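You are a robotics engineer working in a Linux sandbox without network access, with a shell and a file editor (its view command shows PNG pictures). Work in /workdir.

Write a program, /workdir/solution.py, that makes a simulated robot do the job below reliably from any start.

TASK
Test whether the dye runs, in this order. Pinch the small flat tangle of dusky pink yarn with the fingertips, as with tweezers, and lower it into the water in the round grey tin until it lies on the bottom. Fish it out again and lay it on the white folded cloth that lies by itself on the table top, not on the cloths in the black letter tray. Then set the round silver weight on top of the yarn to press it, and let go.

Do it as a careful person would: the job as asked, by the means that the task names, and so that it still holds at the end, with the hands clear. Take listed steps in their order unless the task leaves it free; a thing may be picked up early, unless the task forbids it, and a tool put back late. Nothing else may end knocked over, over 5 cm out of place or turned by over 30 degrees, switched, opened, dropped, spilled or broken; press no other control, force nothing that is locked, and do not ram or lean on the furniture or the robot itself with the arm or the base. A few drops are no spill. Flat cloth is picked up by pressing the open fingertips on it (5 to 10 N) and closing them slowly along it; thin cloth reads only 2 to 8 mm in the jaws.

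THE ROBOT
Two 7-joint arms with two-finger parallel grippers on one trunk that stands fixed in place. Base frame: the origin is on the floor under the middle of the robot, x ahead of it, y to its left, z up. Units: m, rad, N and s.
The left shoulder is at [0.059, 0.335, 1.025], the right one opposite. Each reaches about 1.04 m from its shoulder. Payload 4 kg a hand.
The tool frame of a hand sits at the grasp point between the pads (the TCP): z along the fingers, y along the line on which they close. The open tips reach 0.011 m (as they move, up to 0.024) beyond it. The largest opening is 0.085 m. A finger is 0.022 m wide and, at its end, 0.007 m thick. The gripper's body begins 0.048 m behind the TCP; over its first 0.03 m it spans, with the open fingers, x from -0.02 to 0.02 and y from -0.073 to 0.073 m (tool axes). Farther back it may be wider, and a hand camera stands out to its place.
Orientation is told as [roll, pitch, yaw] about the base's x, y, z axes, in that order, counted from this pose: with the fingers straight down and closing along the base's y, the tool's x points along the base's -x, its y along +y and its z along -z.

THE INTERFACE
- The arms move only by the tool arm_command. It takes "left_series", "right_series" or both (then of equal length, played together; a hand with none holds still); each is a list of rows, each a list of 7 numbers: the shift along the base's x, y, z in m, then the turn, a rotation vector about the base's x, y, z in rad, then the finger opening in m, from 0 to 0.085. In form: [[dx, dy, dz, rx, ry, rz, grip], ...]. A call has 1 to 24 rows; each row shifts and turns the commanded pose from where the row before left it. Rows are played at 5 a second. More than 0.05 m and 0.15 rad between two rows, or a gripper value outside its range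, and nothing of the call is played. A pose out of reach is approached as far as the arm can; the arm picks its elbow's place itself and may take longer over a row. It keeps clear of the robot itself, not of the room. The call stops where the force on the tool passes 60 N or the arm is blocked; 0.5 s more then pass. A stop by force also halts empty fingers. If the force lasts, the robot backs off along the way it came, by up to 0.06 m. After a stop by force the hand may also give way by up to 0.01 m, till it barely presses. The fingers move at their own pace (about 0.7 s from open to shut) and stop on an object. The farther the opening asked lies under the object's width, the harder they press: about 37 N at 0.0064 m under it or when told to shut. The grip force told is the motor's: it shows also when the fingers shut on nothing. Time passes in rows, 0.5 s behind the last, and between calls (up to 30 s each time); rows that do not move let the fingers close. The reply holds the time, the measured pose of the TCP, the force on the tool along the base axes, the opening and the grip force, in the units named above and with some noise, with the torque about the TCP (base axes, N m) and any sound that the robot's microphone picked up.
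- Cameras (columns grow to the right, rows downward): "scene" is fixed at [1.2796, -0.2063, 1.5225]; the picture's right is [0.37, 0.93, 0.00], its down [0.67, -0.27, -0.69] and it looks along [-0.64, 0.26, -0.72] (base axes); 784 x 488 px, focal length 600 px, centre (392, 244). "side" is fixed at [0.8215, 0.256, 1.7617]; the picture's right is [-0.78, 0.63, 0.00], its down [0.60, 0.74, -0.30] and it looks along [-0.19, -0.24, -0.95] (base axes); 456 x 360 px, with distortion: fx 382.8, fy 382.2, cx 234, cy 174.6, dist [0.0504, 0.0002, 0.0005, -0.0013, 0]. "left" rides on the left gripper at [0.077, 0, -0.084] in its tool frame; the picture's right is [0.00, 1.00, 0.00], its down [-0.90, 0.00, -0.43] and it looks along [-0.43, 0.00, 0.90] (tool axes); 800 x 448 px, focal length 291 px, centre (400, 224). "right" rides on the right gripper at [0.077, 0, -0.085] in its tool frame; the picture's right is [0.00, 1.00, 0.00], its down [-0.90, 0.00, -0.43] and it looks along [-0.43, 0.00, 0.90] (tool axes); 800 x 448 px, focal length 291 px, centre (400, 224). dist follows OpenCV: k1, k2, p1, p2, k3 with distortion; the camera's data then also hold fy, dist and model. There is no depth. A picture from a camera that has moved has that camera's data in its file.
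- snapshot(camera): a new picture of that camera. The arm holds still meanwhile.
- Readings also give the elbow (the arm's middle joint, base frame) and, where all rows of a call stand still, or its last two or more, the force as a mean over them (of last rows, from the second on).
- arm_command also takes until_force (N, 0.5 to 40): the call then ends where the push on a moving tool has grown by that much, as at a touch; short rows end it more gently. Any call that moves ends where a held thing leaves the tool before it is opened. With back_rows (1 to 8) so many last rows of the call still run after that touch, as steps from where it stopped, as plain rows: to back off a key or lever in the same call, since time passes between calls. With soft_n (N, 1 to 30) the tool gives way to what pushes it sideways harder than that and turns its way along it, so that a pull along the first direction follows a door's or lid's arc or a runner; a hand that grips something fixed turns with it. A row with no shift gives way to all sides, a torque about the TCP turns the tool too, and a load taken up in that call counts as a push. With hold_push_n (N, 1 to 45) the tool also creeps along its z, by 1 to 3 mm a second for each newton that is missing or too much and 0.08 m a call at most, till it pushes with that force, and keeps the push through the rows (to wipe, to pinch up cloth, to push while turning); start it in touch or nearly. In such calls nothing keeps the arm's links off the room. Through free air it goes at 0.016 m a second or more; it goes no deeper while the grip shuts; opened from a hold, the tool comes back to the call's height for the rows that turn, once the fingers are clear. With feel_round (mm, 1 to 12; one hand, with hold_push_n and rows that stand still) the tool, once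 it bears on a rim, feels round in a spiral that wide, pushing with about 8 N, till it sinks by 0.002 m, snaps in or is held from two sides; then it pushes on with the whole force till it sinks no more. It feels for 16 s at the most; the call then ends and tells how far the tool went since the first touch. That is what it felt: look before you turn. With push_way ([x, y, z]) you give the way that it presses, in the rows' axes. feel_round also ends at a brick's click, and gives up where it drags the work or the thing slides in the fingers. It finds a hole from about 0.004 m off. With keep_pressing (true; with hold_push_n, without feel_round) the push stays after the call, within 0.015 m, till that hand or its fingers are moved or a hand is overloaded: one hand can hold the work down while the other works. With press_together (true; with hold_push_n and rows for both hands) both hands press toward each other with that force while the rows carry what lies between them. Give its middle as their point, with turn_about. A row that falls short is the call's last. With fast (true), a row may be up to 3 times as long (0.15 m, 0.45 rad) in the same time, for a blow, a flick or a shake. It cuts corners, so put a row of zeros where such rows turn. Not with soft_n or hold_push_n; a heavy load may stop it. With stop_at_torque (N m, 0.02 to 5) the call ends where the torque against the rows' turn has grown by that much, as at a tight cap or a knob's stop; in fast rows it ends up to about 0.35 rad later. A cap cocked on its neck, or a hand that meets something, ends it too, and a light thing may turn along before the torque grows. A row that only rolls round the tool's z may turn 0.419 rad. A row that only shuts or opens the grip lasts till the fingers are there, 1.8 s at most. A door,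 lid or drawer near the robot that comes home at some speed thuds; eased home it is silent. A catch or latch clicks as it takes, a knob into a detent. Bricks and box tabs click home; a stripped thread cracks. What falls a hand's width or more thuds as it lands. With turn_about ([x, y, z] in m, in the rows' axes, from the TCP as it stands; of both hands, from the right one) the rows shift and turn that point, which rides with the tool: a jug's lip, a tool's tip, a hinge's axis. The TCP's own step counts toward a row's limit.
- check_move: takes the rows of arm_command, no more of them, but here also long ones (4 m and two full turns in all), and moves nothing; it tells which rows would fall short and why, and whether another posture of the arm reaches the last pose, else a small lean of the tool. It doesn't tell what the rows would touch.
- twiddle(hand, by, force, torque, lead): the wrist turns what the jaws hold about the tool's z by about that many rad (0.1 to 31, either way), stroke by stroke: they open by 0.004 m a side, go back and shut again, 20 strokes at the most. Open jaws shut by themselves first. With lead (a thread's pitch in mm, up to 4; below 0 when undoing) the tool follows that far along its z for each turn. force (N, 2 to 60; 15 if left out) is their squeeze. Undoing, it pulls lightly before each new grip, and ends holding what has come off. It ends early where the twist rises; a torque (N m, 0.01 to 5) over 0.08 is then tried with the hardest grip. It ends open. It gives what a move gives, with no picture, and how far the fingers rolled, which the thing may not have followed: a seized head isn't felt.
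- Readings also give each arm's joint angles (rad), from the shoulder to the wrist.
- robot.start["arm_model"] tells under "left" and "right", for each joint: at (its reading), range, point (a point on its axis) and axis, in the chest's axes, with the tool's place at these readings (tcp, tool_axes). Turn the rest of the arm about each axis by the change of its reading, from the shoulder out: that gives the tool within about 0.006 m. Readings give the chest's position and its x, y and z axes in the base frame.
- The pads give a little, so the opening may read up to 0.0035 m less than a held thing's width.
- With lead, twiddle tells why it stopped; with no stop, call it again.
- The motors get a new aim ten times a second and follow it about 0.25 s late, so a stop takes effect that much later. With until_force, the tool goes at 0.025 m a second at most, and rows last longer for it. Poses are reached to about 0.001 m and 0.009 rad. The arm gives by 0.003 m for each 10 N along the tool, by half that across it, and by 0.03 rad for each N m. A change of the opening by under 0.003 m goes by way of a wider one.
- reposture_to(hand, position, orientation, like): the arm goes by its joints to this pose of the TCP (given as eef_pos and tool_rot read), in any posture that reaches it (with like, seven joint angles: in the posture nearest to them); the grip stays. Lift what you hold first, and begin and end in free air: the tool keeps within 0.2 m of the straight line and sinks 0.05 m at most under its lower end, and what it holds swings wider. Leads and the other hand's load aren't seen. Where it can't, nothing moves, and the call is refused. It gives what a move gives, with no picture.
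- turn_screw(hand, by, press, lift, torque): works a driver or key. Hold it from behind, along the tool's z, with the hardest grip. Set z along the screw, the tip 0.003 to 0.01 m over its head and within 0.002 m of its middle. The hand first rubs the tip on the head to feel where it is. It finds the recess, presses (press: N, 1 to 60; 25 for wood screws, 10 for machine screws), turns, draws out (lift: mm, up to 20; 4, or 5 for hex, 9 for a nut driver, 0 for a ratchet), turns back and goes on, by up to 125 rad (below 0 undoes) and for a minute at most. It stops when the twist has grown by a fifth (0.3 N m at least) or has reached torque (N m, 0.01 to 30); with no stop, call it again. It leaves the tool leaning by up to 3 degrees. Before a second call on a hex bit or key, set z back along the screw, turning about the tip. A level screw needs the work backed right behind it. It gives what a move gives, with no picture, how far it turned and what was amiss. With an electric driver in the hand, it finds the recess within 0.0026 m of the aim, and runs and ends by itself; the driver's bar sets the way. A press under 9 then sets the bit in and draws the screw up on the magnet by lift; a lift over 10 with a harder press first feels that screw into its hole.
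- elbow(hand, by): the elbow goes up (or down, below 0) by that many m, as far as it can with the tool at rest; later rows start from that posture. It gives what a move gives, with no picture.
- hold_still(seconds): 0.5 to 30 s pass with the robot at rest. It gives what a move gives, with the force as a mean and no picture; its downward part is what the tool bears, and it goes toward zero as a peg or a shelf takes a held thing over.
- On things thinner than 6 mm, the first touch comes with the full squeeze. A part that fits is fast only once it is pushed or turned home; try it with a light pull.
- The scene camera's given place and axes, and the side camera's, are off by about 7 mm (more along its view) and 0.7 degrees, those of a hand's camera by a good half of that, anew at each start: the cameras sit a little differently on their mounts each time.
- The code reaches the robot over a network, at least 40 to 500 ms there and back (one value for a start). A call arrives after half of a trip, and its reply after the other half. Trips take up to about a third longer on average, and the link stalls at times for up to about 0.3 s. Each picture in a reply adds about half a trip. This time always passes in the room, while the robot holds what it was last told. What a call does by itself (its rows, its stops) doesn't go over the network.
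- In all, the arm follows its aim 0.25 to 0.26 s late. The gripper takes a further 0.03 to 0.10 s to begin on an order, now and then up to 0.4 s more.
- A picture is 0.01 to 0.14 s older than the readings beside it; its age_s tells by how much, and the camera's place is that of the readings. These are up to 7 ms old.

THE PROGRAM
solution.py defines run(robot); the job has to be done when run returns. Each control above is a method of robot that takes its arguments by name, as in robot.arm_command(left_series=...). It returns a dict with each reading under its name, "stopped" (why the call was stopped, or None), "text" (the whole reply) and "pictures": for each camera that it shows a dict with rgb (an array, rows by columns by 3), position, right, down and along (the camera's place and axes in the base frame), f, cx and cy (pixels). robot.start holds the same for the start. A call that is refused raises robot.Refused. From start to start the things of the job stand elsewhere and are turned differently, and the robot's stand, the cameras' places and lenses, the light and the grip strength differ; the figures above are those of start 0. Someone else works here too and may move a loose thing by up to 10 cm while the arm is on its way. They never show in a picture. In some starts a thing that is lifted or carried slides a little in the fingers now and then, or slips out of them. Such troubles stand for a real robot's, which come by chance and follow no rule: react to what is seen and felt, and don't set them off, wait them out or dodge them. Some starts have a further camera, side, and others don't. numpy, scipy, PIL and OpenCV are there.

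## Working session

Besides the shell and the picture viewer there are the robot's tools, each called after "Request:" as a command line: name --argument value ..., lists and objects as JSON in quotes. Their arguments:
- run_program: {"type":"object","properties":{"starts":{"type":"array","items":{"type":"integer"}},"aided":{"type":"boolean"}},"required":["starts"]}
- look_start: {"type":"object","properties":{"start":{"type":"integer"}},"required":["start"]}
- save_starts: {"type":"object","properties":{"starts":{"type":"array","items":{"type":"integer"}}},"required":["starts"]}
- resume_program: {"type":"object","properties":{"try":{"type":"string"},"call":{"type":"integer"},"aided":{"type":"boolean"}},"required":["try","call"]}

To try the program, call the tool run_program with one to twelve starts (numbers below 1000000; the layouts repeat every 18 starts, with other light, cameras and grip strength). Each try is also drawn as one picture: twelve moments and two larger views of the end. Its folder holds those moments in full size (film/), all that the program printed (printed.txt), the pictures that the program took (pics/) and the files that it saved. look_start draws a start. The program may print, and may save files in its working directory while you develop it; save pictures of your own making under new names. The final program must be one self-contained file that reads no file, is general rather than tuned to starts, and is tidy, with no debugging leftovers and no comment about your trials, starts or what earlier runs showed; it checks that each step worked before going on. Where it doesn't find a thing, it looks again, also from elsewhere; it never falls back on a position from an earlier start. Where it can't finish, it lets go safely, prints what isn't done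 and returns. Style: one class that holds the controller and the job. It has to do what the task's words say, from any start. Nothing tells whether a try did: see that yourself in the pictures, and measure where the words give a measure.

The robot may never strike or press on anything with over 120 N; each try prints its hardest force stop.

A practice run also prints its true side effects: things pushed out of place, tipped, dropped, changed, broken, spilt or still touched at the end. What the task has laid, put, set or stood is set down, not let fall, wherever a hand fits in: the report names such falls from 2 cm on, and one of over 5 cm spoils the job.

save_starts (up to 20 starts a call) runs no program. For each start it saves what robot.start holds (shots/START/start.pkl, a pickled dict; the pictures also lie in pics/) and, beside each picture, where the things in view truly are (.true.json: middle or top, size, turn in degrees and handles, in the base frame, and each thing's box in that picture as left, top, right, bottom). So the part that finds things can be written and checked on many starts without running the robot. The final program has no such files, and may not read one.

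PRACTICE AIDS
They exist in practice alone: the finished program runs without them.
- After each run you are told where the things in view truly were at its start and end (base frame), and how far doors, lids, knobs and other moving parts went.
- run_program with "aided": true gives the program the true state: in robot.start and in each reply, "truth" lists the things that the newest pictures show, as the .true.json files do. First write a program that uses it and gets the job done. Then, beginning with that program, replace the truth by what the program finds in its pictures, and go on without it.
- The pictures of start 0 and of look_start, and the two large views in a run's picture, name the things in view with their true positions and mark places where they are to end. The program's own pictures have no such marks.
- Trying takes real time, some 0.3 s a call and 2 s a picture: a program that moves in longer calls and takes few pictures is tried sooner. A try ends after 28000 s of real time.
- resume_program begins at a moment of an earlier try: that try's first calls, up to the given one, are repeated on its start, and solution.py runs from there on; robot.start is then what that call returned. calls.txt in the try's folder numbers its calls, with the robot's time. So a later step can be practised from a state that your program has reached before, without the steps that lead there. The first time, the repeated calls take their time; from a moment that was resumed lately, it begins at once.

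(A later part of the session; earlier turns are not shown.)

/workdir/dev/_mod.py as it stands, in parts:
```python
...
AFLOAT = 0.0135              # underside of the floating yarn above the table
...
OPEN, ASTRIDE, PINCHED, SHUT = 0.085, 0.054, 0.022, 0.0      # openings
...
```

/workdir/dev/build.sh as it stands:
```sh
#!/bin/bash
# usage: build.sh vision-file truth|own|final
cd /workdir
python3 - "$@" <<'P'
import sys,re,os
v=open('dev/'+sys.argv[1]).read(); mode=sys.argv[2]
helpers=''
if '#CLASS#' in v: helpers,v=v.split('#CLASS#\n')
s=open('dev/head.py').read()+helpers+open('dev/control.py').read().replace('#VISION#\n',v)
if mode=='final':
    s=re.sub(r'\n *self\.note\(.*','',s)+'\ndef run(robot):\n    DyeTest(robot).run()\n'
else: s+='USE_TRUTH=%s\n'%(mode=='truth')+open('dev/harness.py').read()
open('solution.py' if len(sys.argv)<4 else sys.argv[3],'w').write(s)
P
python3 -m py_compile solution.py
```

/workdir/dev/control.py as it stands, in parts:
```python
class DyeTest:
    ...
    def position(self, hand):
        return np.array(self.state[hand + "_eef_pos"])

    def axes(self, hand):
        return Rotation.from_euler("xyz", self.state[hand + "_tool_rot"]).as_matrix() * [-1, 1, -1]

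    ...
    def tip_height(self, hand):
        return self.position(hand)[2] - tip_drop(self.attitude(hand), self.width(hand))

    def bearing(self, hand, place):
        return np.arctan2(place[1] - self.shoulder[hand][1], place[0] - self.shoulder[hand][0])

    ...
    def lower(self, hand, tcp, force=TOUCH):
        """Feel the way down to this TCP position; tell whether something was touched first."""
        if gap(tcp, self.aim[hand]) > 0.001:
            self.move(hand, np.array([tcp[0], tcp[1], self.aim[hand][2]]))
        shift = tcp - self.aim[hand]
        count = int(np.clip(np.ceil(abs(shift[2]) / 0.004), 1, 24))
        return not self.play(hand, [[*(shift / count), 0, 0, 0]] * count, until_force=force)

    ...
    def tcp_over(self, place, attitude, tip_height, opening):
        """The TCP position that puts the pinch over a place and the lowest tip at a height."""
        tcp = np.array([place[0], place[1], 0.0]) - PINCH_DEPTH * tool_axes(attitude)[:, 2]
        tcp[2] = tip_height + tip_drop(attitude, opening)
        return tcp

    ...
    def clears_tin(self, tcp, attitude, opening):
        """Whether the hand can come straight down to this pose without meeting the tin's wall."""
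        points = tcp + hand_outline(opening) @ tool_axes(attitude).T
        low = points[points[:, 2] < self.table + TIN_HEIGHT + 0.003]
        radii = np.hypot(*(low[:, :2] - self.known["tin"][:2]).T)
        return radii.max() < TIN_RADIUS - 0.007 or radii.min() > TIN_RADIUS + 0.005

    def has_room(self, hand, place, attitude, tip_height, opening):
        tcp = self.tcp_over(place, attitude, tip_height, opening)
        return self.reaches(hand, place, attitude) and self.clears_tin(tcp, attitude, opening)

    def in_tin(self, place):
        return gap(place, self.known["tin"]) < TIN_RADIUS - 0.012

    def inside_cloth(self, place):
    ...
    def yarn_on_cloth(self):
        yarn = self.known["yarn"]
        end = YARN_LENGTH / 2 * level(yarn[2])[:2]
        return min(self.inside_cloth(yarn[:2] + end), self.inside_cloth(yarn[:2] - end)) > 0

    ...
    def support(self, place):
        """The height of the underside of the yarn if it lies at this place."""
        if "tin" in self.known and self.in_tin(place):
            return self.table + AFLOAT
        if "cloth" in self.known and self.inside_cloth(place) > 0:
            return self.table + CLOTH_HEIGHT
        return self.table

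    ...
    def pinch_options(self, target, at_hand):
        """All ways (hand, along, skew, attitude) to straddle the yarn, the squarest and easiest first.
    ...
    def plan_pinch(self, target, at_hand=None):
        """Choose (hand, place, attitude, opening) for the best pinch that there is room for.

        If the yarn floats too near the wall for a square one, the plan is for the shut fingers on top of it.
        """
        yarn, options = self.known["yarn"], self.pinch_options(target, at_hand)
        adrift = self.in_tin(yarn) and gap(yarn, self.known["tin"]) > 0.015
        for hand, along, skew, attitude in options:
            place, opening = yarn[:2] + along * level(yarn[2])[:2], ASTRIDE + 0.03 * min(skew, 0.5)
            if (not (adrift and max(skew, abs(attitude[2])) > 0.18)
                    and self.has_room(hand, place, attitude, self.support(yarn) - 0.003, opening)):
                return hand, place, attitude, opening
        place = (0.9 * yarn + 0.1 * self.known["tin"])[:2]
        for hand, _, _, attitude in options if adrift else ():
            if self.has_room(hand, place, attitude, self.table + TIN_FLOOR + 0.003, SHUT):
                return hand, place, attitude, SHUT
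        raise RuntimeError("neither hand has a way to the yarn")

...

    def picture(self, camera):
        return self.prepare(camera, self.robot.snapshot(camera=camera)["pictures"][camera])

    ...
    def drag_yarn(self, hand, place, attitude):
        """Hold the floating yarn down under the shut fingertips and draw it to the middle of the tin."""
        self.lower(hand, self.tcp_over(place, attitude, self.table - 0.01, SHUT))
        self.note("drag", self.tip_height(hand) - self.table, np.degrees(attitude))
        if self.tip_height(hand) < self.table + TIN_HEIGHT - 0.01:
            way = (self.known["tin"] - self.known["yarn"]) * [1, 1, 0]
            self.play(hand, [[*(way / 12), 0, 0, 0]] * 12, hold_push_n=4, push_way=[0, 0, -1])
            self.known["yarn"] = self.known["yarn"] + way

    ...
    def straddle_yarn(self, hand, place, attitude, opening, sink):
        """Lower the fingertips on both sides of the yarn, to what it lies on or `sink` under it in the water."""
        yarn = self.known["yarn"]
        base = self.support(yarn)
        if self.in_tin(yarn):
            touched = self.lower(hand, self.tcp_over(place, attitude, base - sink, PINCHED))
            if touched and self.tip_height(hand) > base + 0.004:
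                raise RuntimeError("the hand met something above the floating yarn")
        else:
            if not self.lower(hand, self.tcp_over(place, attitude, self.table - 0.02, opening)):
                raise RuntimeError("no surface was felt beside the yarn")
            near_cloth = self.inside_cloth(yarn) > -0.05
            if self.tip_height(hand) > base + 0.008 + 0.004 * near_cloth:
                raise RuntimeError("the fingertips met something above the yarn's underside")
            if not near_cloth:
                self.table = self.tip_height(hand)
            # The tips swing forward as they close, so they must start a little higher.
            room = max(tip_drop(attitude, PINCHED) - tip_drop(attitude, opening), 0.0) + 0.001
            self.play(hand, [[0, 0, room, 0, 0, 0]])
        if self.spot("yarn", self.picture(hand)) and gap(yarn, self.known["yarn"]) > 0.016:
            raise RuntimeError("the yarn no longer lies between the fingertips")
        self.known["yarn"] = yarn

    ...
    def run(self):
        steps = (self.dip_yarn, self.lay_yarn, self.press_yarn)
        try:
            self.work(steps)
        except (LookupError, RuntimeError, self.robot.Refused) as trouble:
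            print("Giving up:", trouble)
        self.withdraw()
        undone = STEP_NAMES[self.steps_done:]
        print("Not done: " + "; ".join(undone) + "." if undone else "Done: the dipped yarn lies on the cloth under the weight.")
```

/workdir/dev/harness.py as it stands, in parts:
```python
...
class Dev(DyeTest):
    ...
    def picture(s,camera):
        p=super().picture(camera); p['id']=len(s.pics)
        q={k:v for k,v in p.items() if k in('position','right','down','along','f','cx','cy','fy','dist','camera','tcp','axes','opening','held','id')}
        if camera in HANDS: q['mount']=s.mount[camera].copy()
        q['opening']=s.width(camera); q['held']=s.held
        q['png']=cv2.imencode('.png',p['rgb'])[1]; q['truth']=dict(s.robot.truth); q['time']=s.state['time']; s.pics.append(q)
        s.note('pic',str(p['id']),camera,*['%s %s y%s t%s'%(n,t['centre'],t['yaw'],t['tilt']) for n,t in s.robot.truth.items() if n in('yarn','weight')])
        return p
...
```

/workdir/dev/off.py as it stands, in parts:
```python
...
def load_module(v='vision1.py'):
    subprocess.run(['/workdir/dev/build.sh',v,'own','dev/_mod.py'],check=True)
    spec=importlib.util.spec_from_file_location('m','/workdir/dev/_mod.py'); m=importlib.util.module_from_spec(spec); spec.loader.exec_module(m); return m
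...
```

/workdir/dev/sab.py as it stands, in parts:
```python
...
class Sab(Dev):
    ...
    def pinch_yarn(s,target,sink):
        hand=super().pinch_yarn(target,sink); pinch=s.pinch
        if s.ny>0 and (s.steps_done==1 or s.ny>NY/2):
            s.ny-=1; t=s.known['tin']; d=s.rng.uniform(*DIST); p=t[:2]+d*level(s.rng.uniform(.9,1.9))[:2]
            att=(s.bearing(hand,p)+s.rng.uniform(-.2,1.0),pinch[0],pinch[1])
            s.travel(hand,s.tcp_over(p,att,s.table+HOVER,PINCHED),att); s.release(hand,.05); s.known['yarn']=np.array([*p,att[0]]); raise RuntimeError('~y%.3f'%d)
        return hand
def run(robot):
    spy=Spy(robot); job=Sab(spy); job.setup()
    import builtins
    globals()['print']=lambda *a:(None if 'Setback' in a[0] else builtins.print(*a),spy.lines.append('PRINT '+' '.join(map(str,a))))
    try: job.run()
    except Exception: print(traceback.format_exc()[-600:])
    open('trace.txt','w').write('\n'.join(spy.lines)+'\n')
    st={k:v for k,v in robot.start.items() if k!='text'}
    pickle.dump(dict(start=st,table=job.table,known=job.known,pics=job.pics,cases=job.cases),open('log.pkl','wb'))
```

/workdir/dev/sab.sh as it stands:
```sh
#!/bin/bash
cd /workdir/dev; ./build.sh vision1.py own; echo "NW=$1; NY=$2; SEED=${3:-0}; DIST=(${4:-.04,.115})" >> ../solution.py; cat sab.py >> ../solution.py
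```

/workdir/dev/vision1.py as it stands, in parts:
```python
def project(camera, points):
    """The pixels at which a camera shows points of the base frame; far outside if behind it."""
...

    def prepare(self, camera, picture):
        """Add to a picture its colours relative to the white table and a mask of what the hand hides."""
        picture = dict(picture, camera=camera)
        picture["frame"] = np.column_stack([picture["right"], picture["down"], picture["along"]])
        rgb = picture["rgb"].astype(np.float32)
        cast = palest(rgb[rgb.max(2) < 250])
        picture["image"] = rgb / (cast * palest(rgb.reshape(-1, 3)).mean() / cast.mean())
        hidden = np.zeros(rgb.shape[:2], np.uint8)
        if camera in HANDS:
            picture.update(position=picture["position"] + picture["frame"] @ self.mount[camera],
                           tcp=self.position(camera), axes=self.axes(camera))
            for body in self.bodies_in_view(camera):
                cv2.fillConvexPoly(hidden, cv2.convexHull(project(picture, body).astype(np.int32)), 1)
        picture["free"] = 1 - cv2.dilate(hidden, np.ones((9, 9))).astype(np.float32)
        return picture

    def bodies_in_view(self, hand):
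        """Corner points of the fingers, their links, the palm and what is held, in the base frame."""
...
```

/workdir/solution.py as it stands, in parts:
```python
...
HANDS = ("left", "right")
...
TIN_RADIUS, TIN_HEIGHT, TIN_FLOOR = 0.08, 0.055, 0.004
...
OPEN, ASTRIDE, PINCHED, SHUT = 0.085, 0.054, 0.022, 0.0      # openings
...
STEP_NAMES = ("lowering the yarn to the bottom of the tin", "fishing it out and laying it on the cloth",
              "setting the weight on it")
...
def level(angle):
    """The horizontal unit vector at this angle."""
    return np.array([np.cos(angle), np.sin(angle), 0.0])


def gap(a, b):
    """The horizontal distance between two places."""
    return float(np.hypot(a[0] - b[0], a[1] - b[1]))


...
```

```bash
cd /workdir && cp dev/control.py dev/control_c.py && cp dev/vision1.py dev/vision1_c.py && python3 - <<'P'
s=open('dev/control.py').read()
def rep(a,b):
    global s
    assert s.count(a)==1,(s.count(a),a)
    s=s.replace(a,b)
rep('''        return radii.max() < TIN_RADIUS - 0.007 or radii.min() > TIN_RADIUS + 0.005
''','''        return np.all(radii < TIN_RADIUS - 0.007) or np.all(radii > TIN_RADIUS + 0.005)
''')
rep('''        If the yarn floats too near the wall for a square one, the plan is for the shut fingers on top of it.
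        """
        yarn, options = self.known["yarn"], self.pinch_options(target, at_hand)
        adrift = self.in_tin(yarn) and gap(yarn, self.known["tin"]) > 0.015
''','''        If the yarn floats too near the wall for a square one, or lies across the rim, the plan is
        for the shut fingers on top of it.
        """
        yarn, options = self.known["yarn"], self.pinch_options(target, at_hand)
        adrift = 0.015 < gap(yarn, self.known["tin"]) < TIN_RADIUS
''')
rep('''        for hand, _, _, attitude in options if adrift else ():
            if self.has_room(hand, place, attitude, self.table + TIN_FLOOR + 0.003, SHUT):
                return hand, place, attitude, SHUT
''','''        for height, (hand, _, _, attitude) in itertools.product((TIN_FLOOR, TIN_HEIGHT), options):
            if adrift and self.has_room(hand, place, attitude, self.table + height + 0.004, SHUT):
                return hand, place, attitude, SHUT
''')
rep('''        """Hold the floating yarn down under the shut fingertips and draw it to the middle of the tin."""''',
'''        """Hold the yarn down under the shut fingertips and draw it to the middle of the tin."""''')
rep('''        if self.tip_height(hand) < self.table + TIN_HEIGHT - 0.01:
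            way =''','''        on_bare_rim = abs(self.tip_height(hand) - self.table - TIN_HEIGHT) < 0.005
        if not on_bare_rim:
            way =''')
rep('''        undone = STEP_NAMES[self.steps_done:]
        print("Not done: " + "; ".join(undone) + "." if undone else "Done: the dipped yarn lies on the cloth under the weight.")''',
'''        if self.steps_done == len(steps):
            print("Done: the dipped yarn lies on the cloth under the weight.")
        else:
            print("Not done: " + "; ".join(STEP_NAMES[self.steps_done:]) + ".")''')
s=s.rstrip('\n')+'\n'
open('dev/control.py','w').write(s)

s=open('dev/vision1.py').read()
rep('''    def prepare(self, camera, picture):
        """Add to a picture its colours relative to the white table and a mask of what the hand hides."""
        picture = dict(picture, camera=camera)
        picture["frame"] = np.column_stack([picture["right"], picture["down"], picture["along"]])
''','''    def prepare(self, hand, picture):
        """Add to a hand's picture its colours relative to the white table and a mask of what the hand hides."""
        frame = np.column_stack([picture["right"], picture["down"], picture["along"]])
        picture = dict(picture, frame=frame, position=picture["position"] + frame @ self.mount[hand],
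                       tcp=self.position(hand), axes=self.axes(hand))
''')
rep('''        if camera in HANDS:
            picture.update(position=picture["position"] + picture["frame"] @ self.mount[camera],
                           tcp=self.position(camera), axes=self.axes(camera))
            for body in self.bodies_in_view(camera):
                cv2.fillConvexPoly(hidden, cv2.convexHull(project(picture, body).astype(np.int32)), 1)
''','''        for body in self.bodies_in_view(hand):
            cv2.fillConvexPoly(hidden, cv2.convexHull(project(picture, body).astype(np.int32)), 1)
''')
open('dev/vision1.py','w').write(s)

s=open('dev/control.py').read()
rep('''    def picture(self, camera):
        return self.prepare(camera, self.robot.snapshot(camera=camera)["pictures"][camera])''','''    def picture(self, hand):
        return self.prepare(hand, self.robot.snapshot(camera=hand)["pictures"][hand])''')
open('dev/control.py','w').write(s)

s=open('dev/harness.py').read()
rep("p=super().picture(camera); p['id']=len(s.pics)","p=super().picture(camera); p['id']=len(s.pics); p['camera']=camera")
open('dev/harness.py','w').write(s)

s=open('dev/build.sh').read()
rep("+'\\ndef run(robot):","+'\\n\\ndef run(robot):")
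open('dev/build.sh','w').write(s)

s=open('dev/sab.py').read()
rep("p=t[:2]+d*level(s.rng.uniform(.9,1.9))[:2]","th=s.rng.uniform(.9,1.9); p=t[:2]+d*level(th)[:2]")
rep("att=(s.bearing(hand,p)+s.rng.uniform(-.2,1.0),pinch[0],pinch[1])","att=(s.bearing(hand,p)+s.rng.uniform(-.2,1.0) if DIST[1]>.08 else th-np.pi/2+s.rng.uniform(-.12,.12),pinch[0],pinch[1])")
open('dev/sab.py','w').write(s)
P
grep -n '"camera"\]' dev/vision1.py dev/control.py; cat dev/yr.sh; cat dev/rep.py; dev/sab.sh 0 2 5 .062,.074; tail -3 solution.py; ls | head -30
```

```text
for d in /workdir/runs/$1*; do echo == $d; awk '/NOTE drag/{print "  ",$0; want=1; next} /PRINT/{p=substr($0,7,70); if(p!=last) print p; last=p; want=1} /NOTE pic/{if(want){y=$5" "$6" "$7" "$8" "$9" "$10; print "   ",$3,y; want=0}}' $d/trace.txt | tr '\n' '|' | sed 's/Setback: //g; s/   */ /g' | cut -c1-1400; echo; done
import sys,glob,re,pickle,numpy as np
for d in sorted(glob.glob('/workdir/runs/'+sys.argv[1]+'*')):
    try: L=open(d+'/trace.txt').read().splitlines()
    except FileNotFoundError: print(d,'no trace'); continue
    t=[l for l in L if l[:3] in('l t','r t')][-1].split()[1]
    out=[]
    for i,l in enumerate(L):
        if l.startswith('PRINT') and 'Done' not in l: out.append(l[6:90])
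        elif l.startswith(('NOTE bottom','NOTE set','NOTE covers')): out.append(re.sub(r'yarn \[.*, (.*)\]',r'\1',l[5:]))
        elif l.startswith('NOTE det'):
            w=l.split(); sc=float(w[3])
            if 'err' in l:
                e=np.array(re.search(r'\[(.*)\]',l).group(1).split(),float)
                if sc>1 and np.hypot(*e)>{'yarn':9,'tin':9,'weight':11,'cloth':15}[w[2]]: out.append('!'+l[9:])
            if sc<1.15 and not (w[2]=='tin' and sc<1 and L[i+1].startswith('NOTE size')): out.append('%s:%.2f'%(w[2],sc))
        elif 'SHORT' in l or 'SOUND' in l or 'blocked' in l: out.append(l[:9]+l[l.find('q['):][:120])
    Q=np.array([[*map(float,m.group(1).split(',')),float(m.group(2))] for m in (re.search(r'q\[(.*?)\] e([\d.]+)',l) for l in L) if m])
    print(d.split('/')[-1],t,'j2min %.1f j1max %.1f j3max %.1f elb %.2f'%(Q[2:,1].min(),abs(Q[:,0]).max(),abs(Q[:,2]).max(),Q[:,7].min()),'|'.join(out)[:700])
    open('trace.txt','w').write('\n'.join(spy.lines)+'\n')
    st={k:v for k,v in robot.start.items() if k!='text'}
    pickle.dump(dict(start=st,table=job.table,known=job.known,pics=job.pics,cases=job.cases),open('log.pkl','wb'))
__pycache__
dev
pics
runs
shots
solution.py
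start0
view
```

Request:
run_program --starts '[62,64,57,59]' --aided true

```text
start 62: the program ran to its end; ended at 180 s after 96 calls; force stops 0; side effects: none; picture: runs/021_start62/film.png
truly, at the start (base frame, m): yarn tangle middle [0.795, -0.086, 0.746], turned 78.0 degrees; striped tin middle [0.714, -0.238, 0.767], turned -89.0 degrees; folded cotton middle [0.732, 0.186, 0.745], turned 175.0 degrees; pattern weight middle [0.867, 0.52, 0.766], turned 152.0 degrees
truly, at the end (base frame, m): yarn tangle middle [0.736, 0.187, 0.757], turned 130.0 degrees; striped tin middle [0.714, -0.238, 0.767], turned -89.0 degrees; folded cotton middle [0.732, 0.186, 0.745], turned 175.0 degrees; pattern weight middle [0.736, 0.19, 0.789], turned 127.0 degrees; pin pot middle [0.77, -0.45, 0.752], turned -90.0 degrees; calico piece middle [0.978, -0.326, 0.854], its own corners [[0.911, -0.2, 0.816], [0.91, -0.438, 0.806], [1.069, -0.444, 0.856], [1.076, -0.21, 0.86]], 78% lying open
truly, parts that move: copy key slides from 0 (shut) to 2 (open) mm: -0 at the start, -0 to -0 on the way, -0 at the end; copier power key slides from 0 (shut) to 2 (open) mm: -0 at the start, -0 to -0 on the way, -0 at the end
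Done: the dipped yarn lies on the cloth under the weight.

start 64: the program ran to its end; ended at 318 s after 148 calls; force stops 0; side effects: none; picture: runs/021_start64/film.png
truly, at the start (base frame, m): yarn tangle middle [0.707, -0.065, 0.746], turned 61.0 degrees; striped tin middle [0.698, -0.302, 0.767], turned 32.0 degrees; folded cotton middle [0.72, 0.13, 0.745], turned -90.0 degrees; pattern weight middle [0.69, 0.296, 0.766], turned 30.0 degrees
truly, at the end (base frame, m): yarn tangle middle [0.722, 0.131, 0.757], turned 127.0 degrees; striped tin middle [0.698, -0.302, 0.767], turned 32.0 degrees; folded cotton middle [0.72, 0.13, 0.745], turned -90.0 degrees; pattern weight middle [0.725, 0.134, 0.79], turned 15.0 degrees; calico piece middle [0.928, -0.326, 0.854], its own corners [[0.861, -0.2, 0.816], [0.86, -0.437, 0.806], [1.019, -0.444, 0.856], [1.026, -0.21, 0.86]], 78% lying open; pin pot middle [0.72, -0.45, 0.752], turned -90.0 degrees
truly, parts that move: copy key slides from 0 (shut) to 2 (open) mm: -0 at the start, -0 to -0 on the way, -0 at the end
Done: the dipped yarn lies on the cloth under the weight.

start 57: the program ran to its end; ended at 194 s after 97 calls; force stops 0; side effects: none; picture: runs/021_start57/film.png
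truly, at the start (base frame, m): yarn tangle middle [0.744, -0.05, 0.746], turned 170.0 degrees; striped tin middle [0.722, -0.253, 0.767], turned -104.0 degrees; folded cotton middle [0.678, 0.163, 0.745], turned 83.0 degrees; pattern weight middle [0.685, 0.375, 0.766], turned -116.0 degrees
truly, at the end (base frame, m): yarn tangle middle [0.738, -0.184, 0.801], turned -102.0 degrees; striped tin middle [0.722, -0.253, 0.767], turned -104.0 degrees; folded cotton middle [0.678, 0.163, 0.745], turned 83.0 degrees; pattern weight middle [0.685, 0.375, 0.766], turned -116.0 degrees; calico piece middle [0.928, -0.275, 0.854], its own corners [[0.861, -0.15, 0.816], [0.86, -0.387, 0.806], [1.019, -0.394, 0.856], [1.026, -0.159, 0.86]], 78% lying open; pin pot middle [0.72, -0.4, 0.752], turned -90.0 degrees; stitched canvas middle [0.873, -0.59, 0.949], turned -93.0 degrees; table easel middle [0.885, -0.579, 0.98], turned -90.0 degrees
Not done: fishing it out and laying it on the cloth; setting the weight on it.

start 59: the program ran to its end; ended at 562 s after 262 calls; force stops 0; side effects: none; picture: runs/021_start59/film.png
truly, at the start (base frame, m): yarn tangle middle [0.768, -0.062, 0.746], turned -44.0 degrees; striped tin middle [0.685, -0.235, 0.767], turned 30.0 degrees; folded cotton middle [0.683, 0.107, 0.745], turned 179.0 degrees; pattern weight middle [0.775, 0.532, 0.766], turned 162.0 degrees; pin pot middle [0.72, -0.45, 0.752], turned -90.0 degrees
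truly, at the end (base frame, m): yarn tangle middle [0.708, -0.164, 0.801], turned -89.0 degrees; striped tin middle [0.685, -0.235, 0.767], turned 30.0 degrees; folded cotton middle [0.683, 0.107, 0.745], turned 179.0 degrees; pattern weight middle [0.775, 0.532, 0.766], turned 162.0 degrees; calico piece middle [0.928, -0.326, 0.854], its own corners [[0.861, -0.2, 0.816], [0.86, -0.437, 0.806], [1.019, -0.444, 0.856], [1.026, -0.21, 0.86]], 78% lying open; pin pot middle [0.72, -0.45, 0.752], turned -90.0 degrees
truly, parts that move: copy key slides from 0 (shut) to 2 (open) mm: -0 at the start, -0 to -0 on the way, -0 at the end; copier power key slides from 0 (shut) to 2 (open) mm: -0 at the start, -0 to -0 on the way, -0 at the end
Not done: lowering the yarn to the bottom of the tin; fishing it out and laying it on the cloth; setting the weight on it.
```

```bash
cd /workdir && dev/yr.sh 021; grep -n "NOTE\|PRINT" runs/021_start57/trace.txt | sed -n '25,75p' | cut -c1-170
```

```text
== /workdir/runs/021_start57
the fingers closed to 0.2 mm, not on the yarn| 6 yarn [0.688, -0.037, 0.746] y173.0 t0|~y0.066| 10 yarn [0.717, -0.189, 0.801] y90.0 t0|the yarn is not seen in the same place twice| 17 yarn [0.717, -0.189, 0.801] y90.0 t0| NOTE drag 0.0669 [ 3.3697 10. 18. ]| 21 yarn [0.715, -0.277, 0.759] y-72.0 t180|~y0.071| 28 yarn [0.738, -0.184, 0.801] y-102.0 t180|neither hand has a way to the yarn| 30 yarn [0.738, -0.184, 0.801] y-102.0 t180| 32 yarn [0.738, -0.184, 0.801] y-102.0 t180| 34 yarn [0.738, -0.184, 0.801] y-102.0 t180| 36 yarn [0.738, -0.184, 0.801] y-102.0 t180| 38 yarn [0.738, -0.184, 0.801] y-102.0 t180|Not done: fishing it out and laying it on the cloth; setting the weigh|

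== /workdir/runs/021_start59
~y0.072| 6 yarn [0.698, -0.165, 0.801] y-92.0 t0| NOTE drag 0.067 [ 6.3042 15. 0. ]| 12 yarn [0.7, -0.166, 0.801] y-91.0 t0|the yarn is not seen in the same place twice| 17 yarn [0.7, -0.166, 0.801] y-91.0 t0| 26 yarn [0.7, -0.166, 0.801] y-91.0 t0| NOTE drag 0.0667 [ 6.9915 15. 0. ]| 30 yarn [0.703, -0.166, 0.801] y-90.0 t0| 35 yarn [0.703, -0.166, 0.801] y-90.0 t0| NOTE drag 0.0668 [ 7.0391 15. 0. ]| 40 yarn [0.704, -0.166, 0.801] y-90.0 t0| 45 yarn [0.704, -0.166, 0.801] y-90.0 t0| NOTE drag 0.0672 [ 7.3427 15. 0. ]| 55 yarn [0.705, -0.165, 0.801] y-89.0 t0| NOTE drag 0.0679 [ 7.8823 15. 0. ]| 59 yarn [0.706, -0.165, 0.801] y-89.0 t0| NOTE drag 0.068 [ 7.8134 15. 0. ]| 63 yarn [0.707, -0.165, 0.801] y-89.0 t0| NOTE drag 0.0675 [ 7.9282 15. 0. ]| 67 yarn [0.707, -0.165, 0.801] y-89.0 t0| NOTE drag 0.0673 [ 7.9467 15. 0. ]|the yarn could not be laid flat in the open| 72 yarn [0.708, -0.164, 0.801] y-89.0 t0|neither hand has a way to the yarn| 80 yarn [0.708, -0.164, 0.801] y-89.0 t0| 88 yarn [0.708, -0.164, 0.801] y-89.0 t0|the yarn is not seen in the same place twice| 101 yarn [0.708, -0.164, 0.801] y-89.0 t0|neither hand has a way to the yarn|Not done: lowering the yarn to the bottom of the tin; fishing it out a|

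== /workdir/runs/021_start62
~y0.063| 6 yarn [0.724, -0.286, 0.759] y-79.0 t180| NOTE drag 0.0168 [12.7694 5. 0. ]| 9 yarn [0.713, -0.237, 0.759] y-79.0 t180|~y0.067| 15 yarn [0.706, -0.242, 0.76] y88.0 t0|Done: the dipped yarn lies on the cloth under the weight.|

== /workdir/runs/021_start64
~y0.069| 6 yarn [0.706, -0.232, 0.801] y78.0 t0| NOTE drag 0.0681 [-23.2309 15. 0. ]| 16 yarn [0.673, -0.306, 0.759] y-128.0 t180|~y0.064| 23 yarn [0.66, -0.325, 0.76] y40.0 t0| NOTE drag 0.0179 [-51.439 15. -5. ]| 26 yarn [0.664, -0.324, 0.76] y35.0 t0| NOTE drag 0.0171 [-56.9907 15. 0. ]| 28 yarn [0.692, -0.306, 0.76] y35.0 t0|the weight slipped out of the fingers| 33 yarn [0.722, 0.131, 0.757] y127.0 t0| 36 yarn [0.722, 0.131, 0.757] y127.0 t0|Done: the dipped yarn lies on the cloth under the weight.|

36:NOTE det tin 1.49 err [ 0.6 -0. ] 
37:NOTE det weight 2.51 err [ 0.7 -5.6] 
38:NOTE size 0.0988 0.0396
39:NOTE size 0.0979 0.0372
40:NOTE det yarn 2.13 err [2.  1.2] -3.0
41:NOTE det cloth 1.44 err [-0.6 -2. ] 1.0
43:NOTE pic 8 right yarn [0.688, -0.037, 0.746] y173.0 t0 weight [0.685, 0.375, 0.766] y-116.0 t0
44:NOTE det tin 0.31 err [-4.5 57.9] 
45:NOTE size 0.1011 0.038
46:NOTE det yarn 2.20 err [0.  3.6] -1.0
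50:NOTE pic 9 right yarn [0.688, -0.037, 0.746] y173.0 t0 weight [0.685, 0.375, 0.766] y-116.0 t0
51:NOTE size 0.101 0.038
52:NOTE det yarn 2.26 err [-0.2  3.4] -2.0
57:PRINT Setback: ~y0.066
59:NOTE pic 10 left yarn [0.717, -0.189, 0.801] y90.0 t0 weight [0.685, 0.375, 0.766] y-116.0 t0
60:NOTE pic 11 right yarn [0.717, -0.189, 0.801] y90.0 t0 weight [0.685, 0.375, 0.766] y-116.0 t0
61:NOTE det tin 1.31 err [1.3 1.9] 
62:NOTE det weight 2.51 err [ 0.6 -5.7] 
63:NOTE size 0.1064 0.0547
64:NOTE size 0.1126 0.0413
65:NOTE det yarn 1.86 err [13.6  9.5] -2.0
66:NOTE det cloth 1.44 err [-0.4 -1.9] 1.0
68:NOTE pic 12 right yarn [0.717, -0.189, 0.801] y90.0 t0 weight [0.685, 0.375, 0.766] y-116.0 t0
69:NOTE det tin 1.26 err [3.  3.6] 
70:NOTE size 0.1067 0.0464
71:NOTE det yarn 1.53 err [-1.5  3.7] -10.0
73:NOTE pic 13 right yarn [0.717, -0.189, 0.801] y90.0 t0 weight [0.685, 0.375, 0.766] y-116.0 t0
74:NOTE det tin 1.27 err [2.9 3.8] 
75:NOTE size 0.1023 0.0459
76:NOTE det yarn 1.60 err [-3.3  2.2] 6.0
78:NOTE pic 14 right yarn [0.717, -0.189, 0.801] y90.0 t0 weight [0.685, 0.375, 0.766] y-116.0 t0
79:NOTE det tin 1.24 err [2.1 3.6] 
80:NOTE size 0.0978 0.0478
81:NOTE det yarn 1.59 err [5.  7.4] -14.0
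83:NOTE pic 15 right yarn [0.717, -0.189, 0.801] y90.0 t0 weight [0.685, 0.375, 0.766] y-116.0 t0
84:NOTE det tin 1.19 err [2.  2.9] 
85:NOTE size 0.1016 0.046
86:NOTE det yarn 1.66 err [-3.7 11.9] 8.0
88:NOTE pic 16 right yarn [0.717, -0.189, 0.801] y90.0 t0 weight [0.685, 0.375, 0.766] y-116.0 t0
89:NOTE det tin 1.25 err [2.3 3.9] 
90:NOTE size 0.0981 0.0469
91:NOTE det yarn 1.53 err [7.1 0.2] -12.0
92:PRINT Setback: the yarn is not seen in the same place twice
94:NOTE pic 17 left yarn [0.717, -0.189, 0.801] y90.0 t0 weight [0.685, 0.375, 0.766] y-116.0 t0
95:NOTE pic 18 right yarn [0.717, -0.189, 0.801] y90.0 t0 weight [0.685, 0.375, 0.766] y-116.0 t0
96:NOTE det tin 1.30 err [1.6 2. ] 
97:NOTE det weight 2.50 err [ 0.5 -5.6] 
98:NOTE size 0.1041 0.0547
99:NOTE size 0.1116 0.0412
100:NOTE det yarn 1.87 err [13.4  9.3] -2.0
101:NOTE det cloth 1.44 err [-0.4 -1.9] 1.0
```

```bash
cd /workdir && python3 - <<'P'
s=open('dev/control.py').read()
def rep(a,b):
    global s
    assert s.count(a)==1,(s.count(a),a)
    s=s.replace(a,b)
rep('''        If the yarn floats too near the wall for a square one, or lies across the rim, the plan is
        for the shut fingers on top of it.
        """
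        yarn, options = self.known["yarn"], self.pinch_options(target, at_hand)
        adrift = 0.015 < gap(yarn, self.known["tin"]) < TIN_RADIUS
''','''        If the yarn floats too near the wall for a square one, the plan is for the shut fingers on top of it.
        """
        yarn, options = self.known["yarn"], self.pinch_options(target, at_hand)
        adrift = self.in_tin(yarn) and gap(yarn, self.known["tin"]) > 0.015
        lowest = self.support(yarn) + (0.004 if self.on_rim(yarn) else -0.003)
''')
rep('''                    and self.has_room(hand, place, attitude, self.support(yarn) - 0.003, opening)):''','''                    and self.has_room(hand, place, attitude, lowest, opening)):''')
rep('''        for height, (hand, _, _, attitude) in itertools.product((TIN_FLOOR, TIN_HEIGHT), options):
            if adrift and self.has_room(hand, place, attitude, self.table + height + 0.004, SHUT):
                return hand, place, attitude, SHUT
''','''        for hand, _, _, attitude in options if adrift else ():
            if self.has_room(hand, place, attitude, self.table + TIN_FLOOR + 0.003, SHUT):
                return hand, place, attitude, SHUT
''')
rep('''        """Hold the yarn down under the shut fingertips and draw it to the middle of the tin."""''',
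'''        """Hold the floating yarn down under the shut fingertips and draw it to the middle of the tin."""''')
rep('''        on_bare_rim = abs(self.tip_height(hand) - self.table - TIN_HEIGHT) < 0.005
        if not on_bare_rim:
            way =''','''        if self.tip_height(hand) < self.table + TIN_HEIGHT - 0.01:
            way =''')
rep('''        return gap(place, self.known["tin"]) < TIN_RADIUS - 0.012
''','''        return gap(place, self.known["tin"]) < TIN_RADIUS - 0.021

    def on_rim(self, place):
        """Whether the yarn, if its middle is at this place, can only lie across the tin's rim."""
        return not self.in_tin(place) and gap(place, self.known["tin"]) < TIN_RADIUS + 0.004
''')
rep('''            return self.table + AFLOAT
''','''            return self.table + AFLOAT
        if "tin" in self.known and self.on_rim(place):
            return self.table + TIN_HEIGHT
''')
rep('''        yarn = self.known["yarn"]
        return not self.in_tin(yarn) and gap(yarn, self.known["tin"]) < TIN_RADIUS + 0.036
''','''        return 0.004 <= gap(self.known["yarn"], self.known["tin"]) - TIN_RADIUS < 0.036
''')
rep('''        if self.in_tin(yarn):
            touched = self.lower(hand, self.tcp_over(place, attitude, base - sink, PINCHED))
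            if touched and self.tip_height(hand) > base + 0.004:
                raise RuntimeError("the hand met something above the floating yarn")
''','''        if self.in_tin(yarn) or self.on_rim(yarn):
            depth = base - sink if self.in_tin(yarn) else base + 0.002
            touched = self.lower(hand, self.tcp_over(place, attitude, depth, PINCHED))
            if touched and self.tip_height(hand) > base + 0.004:
                raise RuntimeError("the hand met something above the yarn")
''')
open('dev/control.py','w').write(s)
P
dev/sab.sh 0 2 5 .062,.074; diff dev/control_c.py dev/control.py
```

```text
188c188
<         return radii.max() < TIN_RADIUS - 0.007 or radii.min() > TIN_RADIUS + 0.005
---
>         return np.all(radii < TIN_RADIUS - 0.007) or np.all(radii > TIN_RADIUS + 0.005)
195c195,199
<         return gap(place, self.known["tin"]) < TIN_RADIUS - 0.012
---
>         return gap(place, self.known["tin"]) < TIN_RADIUS - 0.021
> 
>     def on_rim(self, place):
>         """Whether the yarn, if its middle is at this place, can only lie across the tin's rim."""
>         return not self.in_tin(place) and gap(place, self.known["tin"]) < TIN_RADIUS + 0.004
215a220,221
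>         if "tin" in self.known and self.on_rim(place):
>             return self.table + TIN_HEIGHT
226,227c232
<         yarn = self.known["yarn"]
<         return not self.in_tin(yarn) and gap(yarn, self.known["tin"]) < TIN_RADIUS + 0.036
---
>         return 0.004 <= gap(self.known["yarn"], self.known["tin"]) - TIN_RADIUS < 0.036
259a265
>         lowest = self.support(yarn) + (0.004 if self.on_rim(yarn) else -0.003)
263c269
<                     and self.has_room(hand, place, attitude, self.support(yarn) - 0.003, opening)):
---
>                     and self.has_room(hand, place, attitude, lowest, opening)):
288,289c294,295
<     def picture(self, camera):
<         return self.prepare(camera, self.robot.snapshot(camera=camera)["pictures"][camera])
---
>     def picture(self, hand):
>         return self.prepare(hand, self.robot.snapshot(camera=hand)["pictures"][hand])
399,400c405,407
<         if self.in_tin(yarn):
<             touched = self.lower(hand, self.tcp_over(place, attitude, base - sink, PINCHED))
---
>         if self.in_tin(yarn) or self.on_rim(yarn):
>             depth = base - sink if self.in_tin(yarn) else base + 0.002
>             touched = self.lower(hand, self.tcp_over(place, attitude, depth, PINCHED))
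402c409
<                 raise RuntimeError("the hand met something above the floating yarn")
---
>                 raise RuntimeError("the hand met something above the yarn")
627,628c634,637
<         undone = STEP_NAMES[self.steps_done:]
<         print("Not done: " + "; ".join(undone) + "." if undone else "Done: the dipped yarn lies on the cloth under the weight.")
---
>         if self.steps_done == len(steps):
>             print("Done: the dipped yarn lies on the cloth under the weight.")
>         else:
>             print("Not done: " + "; ".join(STEP_NAMES[self.steps_done:]) + ".")
```

Request:
run_program --starts '[64,57,59,61]' --aided true

```text
start 64: the program ran to its end; ended at 515 s after 260 calls; force stops 0; side effects: none; picture: runs/022_start64/film.png
truly, at the start (base frame, m): yarn tangle middle [0.707, -0.065, 0.746], turned 61.0 degrees; striped tin middle [0.698, -0.302, 0.767], turned 32.0 degrees; folded cotton middle [0.72, 0.13, 0.745], turned -90.0 degrees; pattern weight middle [0.69, 0.296, 0.766], turned 30.0 degrees
truly, at the end (base frame, m): yarn tangle middle [0.722, 0.134, 0.757], turned 75.0 degrees; striped tin middle [0.698, -0.302, 0.767], turned 32.0 degrees; folded cotton middle [0.72, 0.13, 0.745], turned -90.0 degrees; pattern weight middle [0.724, 0.134, 0.79], turned 8.0 degrees; calico piece middle [0.928, -0.326, 0.854], its own corners [[0.861, -0.2, 0.816], [0.86, -0.437, 0.806], [1.019, -0.444, 0.856], [1.026, -0.21, 0.86]], 78% lying open; pin pot middle [0.72, -0.45, 0.752], turned -90.0 degrees
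truly, parts that move: copy key slides from 0 (shut) to 2 (open) mm: -0 at the start, -0 to -0 on the way, -0 at the end
Done: the dipped yarn lies on the cloth under the weight.

start 57: the program ran to its end; ended at 134 s after 66 calls; force stops 0; side effects: none; picture: runs/022_start57/film.png
truly, at the start (base frame, m): yarn tangle middle [0.744, -0.05, 0.746], turned 170.0 degrees; striped tin middle [0.722, -0.253, 0.767], turned -104.0 degrees; folded cotton middle [0.678, 0.163, 0.745], turned 83.0 degrees; pattern weight middle [0.685, 0.375, 0.766], turned -116.0 degrees
truly, at the end (base frame, m): yarn tangle middle [0.74, -0.184, 0.801], turned 86.0 degrees; striped tin middle [0.722, -0.253, 0.767], turned -104.0 degrees; folded cotton middle [0.678, 0.163, 0.745], turned 83.0 degrees; pattern weight middle [0.685, 0.375, 0.766], turned -116.0 degrees; calico piece middle [0.928, -0.275, 0.854], its own corners [[0.861, -0.15, 0.816], [0.86, -0.387, 0.806], [1.019, -0.394, 0.856], [1.026, -0.159, 0.86]], 78% lying open; pin pot middle [0.72, -0.4, 0.752], turned -90.0 degrees; stitched canvas middle [0.873, -0.59, 0.949], turned -93.0 degrees; table easel middle [0.885, -0.579, 0.98], turned -90.0 degrees
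Not done: fishing it out and laying it on the cloth; setting the weight on it.

start 59: the program ran to its end; ended at 234 s after 112 calls; force stops 0; side effects: none; picture: runs/022_start59/film.png
truly, at the start (base frame, m): yarn tangle middle [0.768, -0.062, 0.746], turned -44.0 degrees; striped tin middle [0.685, -0.235, 0.767], turned 30.0 degrees; folded cotton middle [0.683, 0.107, 0.745], turned 179.0 degrees; pattern weight middle [0.775, 0.532, 0.766], turned 162.0 degrees; pin pot middle [0.72, -0.45, 0.752], turned -90.0 degrees
truly, at the end (base frame, m): yarn tangle middle [0.704, 0.121, 0.757], turned -51.0 degrees; striped tin middle [0.685, -0.235, 0.767], turned 30.0 degrees; folded cotton middle [0.683, 0.107, 0.745], turned 179.0 degrees; pattern weight middle [0.702, 0.121, 0.79], turned 128.0 degrees; calico piece middle [0.928, -0.326, 0.854], its own corners [[0.861, -0.2, 0.816], [0.86, -0.437, 0.806], [1.019, -0.444, 0.856], [1.026, -0.21, 0.86]], 78% lying open; pin pot middle [0.72, -0.45, 0.752], turned -90.0 degrees
truly, parts that move: copy key slides from 0 (shut) to 2 (open) mm: -0 at the start, -0 to -0 on the way, -0 at the end
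Done: the dipped yarn lies on the cloth under the weight.

start 61: the program ran to its end; ended at 269 s after 147 calls; force stops 0; side effects: none; picture: runs/022_start61/film.png
truly, at the start (base frame, m): yarn tangle middle [0.683, -0.145, 0.746], turned 160.0 degrees; striped tin middle [0.683, -0.382, 0.767], turned -176.0 degrees; folded cotton middle [0.689, 0.046, 0.745], turned 17.0 degrees; pattern weight middle [0.676, 0.245, 0.766], turned 103.0 degrees; pin pot middle [0.72, -0.5, 0.752], turned -90.0 degrees
truly, at the end (base frame, m): yarn tangle middle [0.685, 0.043, 0.757], turned 127.0 degrees; striped tin middle [0.683, -0.388, 0.767], turned -175.0 degrees; folded cotton middle [0.689, 0.046, 0.745], turned 17.0 degrees; pattern weight middle [0.686, 0.046, 0.79], turned 86.0 degrees; calico piece middle [0.928, -0.376, 0.854], its own corners [[0.861, -0.25, 0.816], [0.86, -0.487, 0.806], [1.019, -0.494, 0.856], [1.026, -0.26, 0.86]], 78% lying open; pin pot middle [0.72, -0.5, 0.752], turned -90.0 degrees
truly, parts that move: easel clamp slides from 0 (shut) to 30 (open) mm: -0 at the start, -0 to -0 on the way, -0 at the end; easel back leg turns from 24 (shut) to 0 (open) degrees: -0 at the start, -0 to -0 on the way, -0 at the end; copy key slides from 0 (shut) to 2 (open) mm: -0 at the start, -0 to -0 on the way, -0 at the end; copier power key slides from 0 (shut) to 2 (open) mm: -0 at the start, -0 to -0 on the way, -0 at the end
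Done: the dipped yarn lies on the cloth under the weight.
```

```bash
cd /workdir && dev/yr.sh 022; grep -n "NOTE det yarn\|NOTE size\|PRINT" runs/022_start57/trace.txt | sed -n '1,75p' | cut -c1-120 | tail -42
```

```text
== /workdir/runs/022_start57
~y0.066| 6 yarn [0.716, -0.189, 0.801] y90.0 t0|~y0.071| 14 yarn [0.74, -0.184, 0.801] y86.0 t0|neither hand has a way to the yarn| 16 yarn [0.74, -0.184, 0.801] y86.0 t0| 18 yarn [0.74, -0.184, 0.801] y86.0 t0| 20 yarn [0.74, -0.184, 0.801] y86.0 t0| 22 yarn [0.74, -0.184, 0.801] y86.0 t0| 24 yarn [0.74, -0.184, 0.801] y86.0 t0| 26 yarn [0.74, -0.184, 0.801] y86.0 t0| 28 yarn [0.74, -0.184, 0.801] y86.0 t0|Not done: fishing it out and laying it on the cloth; setting the weigh|

== /workdir/runs/022_start59
~y0.072| 6 yarn [0.699, -0.167, 0.801] y-93.0 t0|~y0.070| 16 yarn [0.671, -0.168, 0.801] y-64.0 t0|the weight slipped out of the fingers| 26 yarn [0.704, 0.121, 0.757] y-51.0 t0|Done: the dipped yarn lies on the cloth under the weight.|

== /workdir/runs/022_start61
the fingers closed to 0.0 mm, not on the yarn| 8 yarn [0.712, -0.196, 0.746] y162.0 t0|~y0.072| 14 yarn [0.706, -0.283, 0.746] y-91.0 t180| NOTE drag ease 0.045 [-0.5687 0.8226 0. ] [34.6562 5. 0. ]| NOTE drag aside 0.0204 [ 0.0873 0. -0.0279] 0.0021| 22 yarn [0.669, -0.212, 0.746] y-110.0 t180|~y0.073| 29 yarn [0.696, -0.436, 0.76] y98.0 t0| NOTE drag 0.0163 [ 7.3231 10. -5. ]| 34 yarn [0.682, -0.388, 0.76] y102.0 t0|Done: the dipped yarn lies on the cloth under the weight.|

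== /workdir/runs/022_start64
~y0.069| 6 yarn [0.706, -0.23, 0.801] y80.0 t0|the yarn no longer lies between the fingertips| 16 yarn [0.706, -0.23, 0.801] y80.0 t0| 26 yarn [0.706, -0.23, 0.801] y80.0 t0|~y0.064| 40 yarn [0.723, -0.242, 0.801] y65.0 t0|the yarn no longer lies between the fingertips| 50 yarn [0.723, -0.242, 0.801] y65.0 t0| 60 yarn [0.723, -0.242, 0.801] y65.0 t0| NOTE drag 0.0674 [-28.9417 10. 5. ]| 69 yarn [0.723, -0.242, 0.801] y65.0 t0| 71 yarn [0.723, -0.242, 0.801] y65.0 t0|the yarn slipped out of the fingers| 81 yarn [0.711, -0.047, 0.746] y101.0 t0|the weight slipped out of the fingers| 89 yarn [0.722, 0.134, 0.757] y75.0 t0|Done: the dipped yarn lies on the cloth under the weight.|

52:NOTE size 0.0909 0.0366
53:NOTE det yarn 1.57 err [8.1 1.7] -6.0
66:NOTE size 0.0966 0.0365
67:NOTE det yarn 2.01 err [0.3 0.1] -3.0
72:NOTE size 0.0967 0.0367
73:NOTE det yarn 2.02 err [0.8 0.7] -4.0
77:NOTE size 0.1 0.0363
78:NOTE det yarn 1.93 err [1.1 0.8] -3.0
83:PRINT Setback: ~y0.071
89:NOTE size 0.0951 0.0532
90:NOTE size 0.1085 0.0424
91:NOTE det yarn 1.82 err [16.8  9.3] -4.0
93:PRINT Setback: neither hand has a way to the yarn
98:NOTE size 0.0947 0.0533
99:NOTE size 0.1082 0.0425
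100:NOTE det yarn 1.83 err [16.8  9.5] -4.0
102:PRINT Setback: neither hand has a way to the yarn
107:NOTE size 0.0967 0.0535
108:NOTE size 0.1086 0.0423
109:NOTE det yarn 1.82 err [16.6  9.5] -4.0
111:PRINT Setback: neither hand has a way to the yarn
116:NOTE size 0.0967 0.0539
117:NOTE size 0.1081 0.0425
118:NOTE det yarn 1.82 err [16.6  9.6] -4.0
120:PRINT Setback: neither hand has a way to the yarn
125:NOTE size 0.0967 0.0538
126:NOTE size 0.1089 0.0423
127:NOTE det yarn 1.83 err [16.6  9.4] -4.0
129:PRINT Setback: neither hand has a way to the yarn
134:NOTE size 0.1035 0.0536
135:NOTE size 0.1084 0.0422
136:NOTE det yarn 1.83 err [16.5  9.5] -4.0
138:PRINT Setback: neither hand has a way to the yarn
143:NOTE size 0.0964 0.0537
144:NOTE size 0.1087 0.0422
145:NOTE det yarn 1.82 err [16.7  9.3] -4.0
147:PRINT Setback: neither hand has a way to the yarn
152:NOTE size 0.0953 0.053
153:NOTE size 0.1083 0.0425
154:NOTE det yarn 1.83 err [16.6  9.3] -4.0
156:PRINT Setback: neither hand has a way to the yarn
157:PRINT Not done: fishing it out and laying it on the cloth; setting the weight on it.
```

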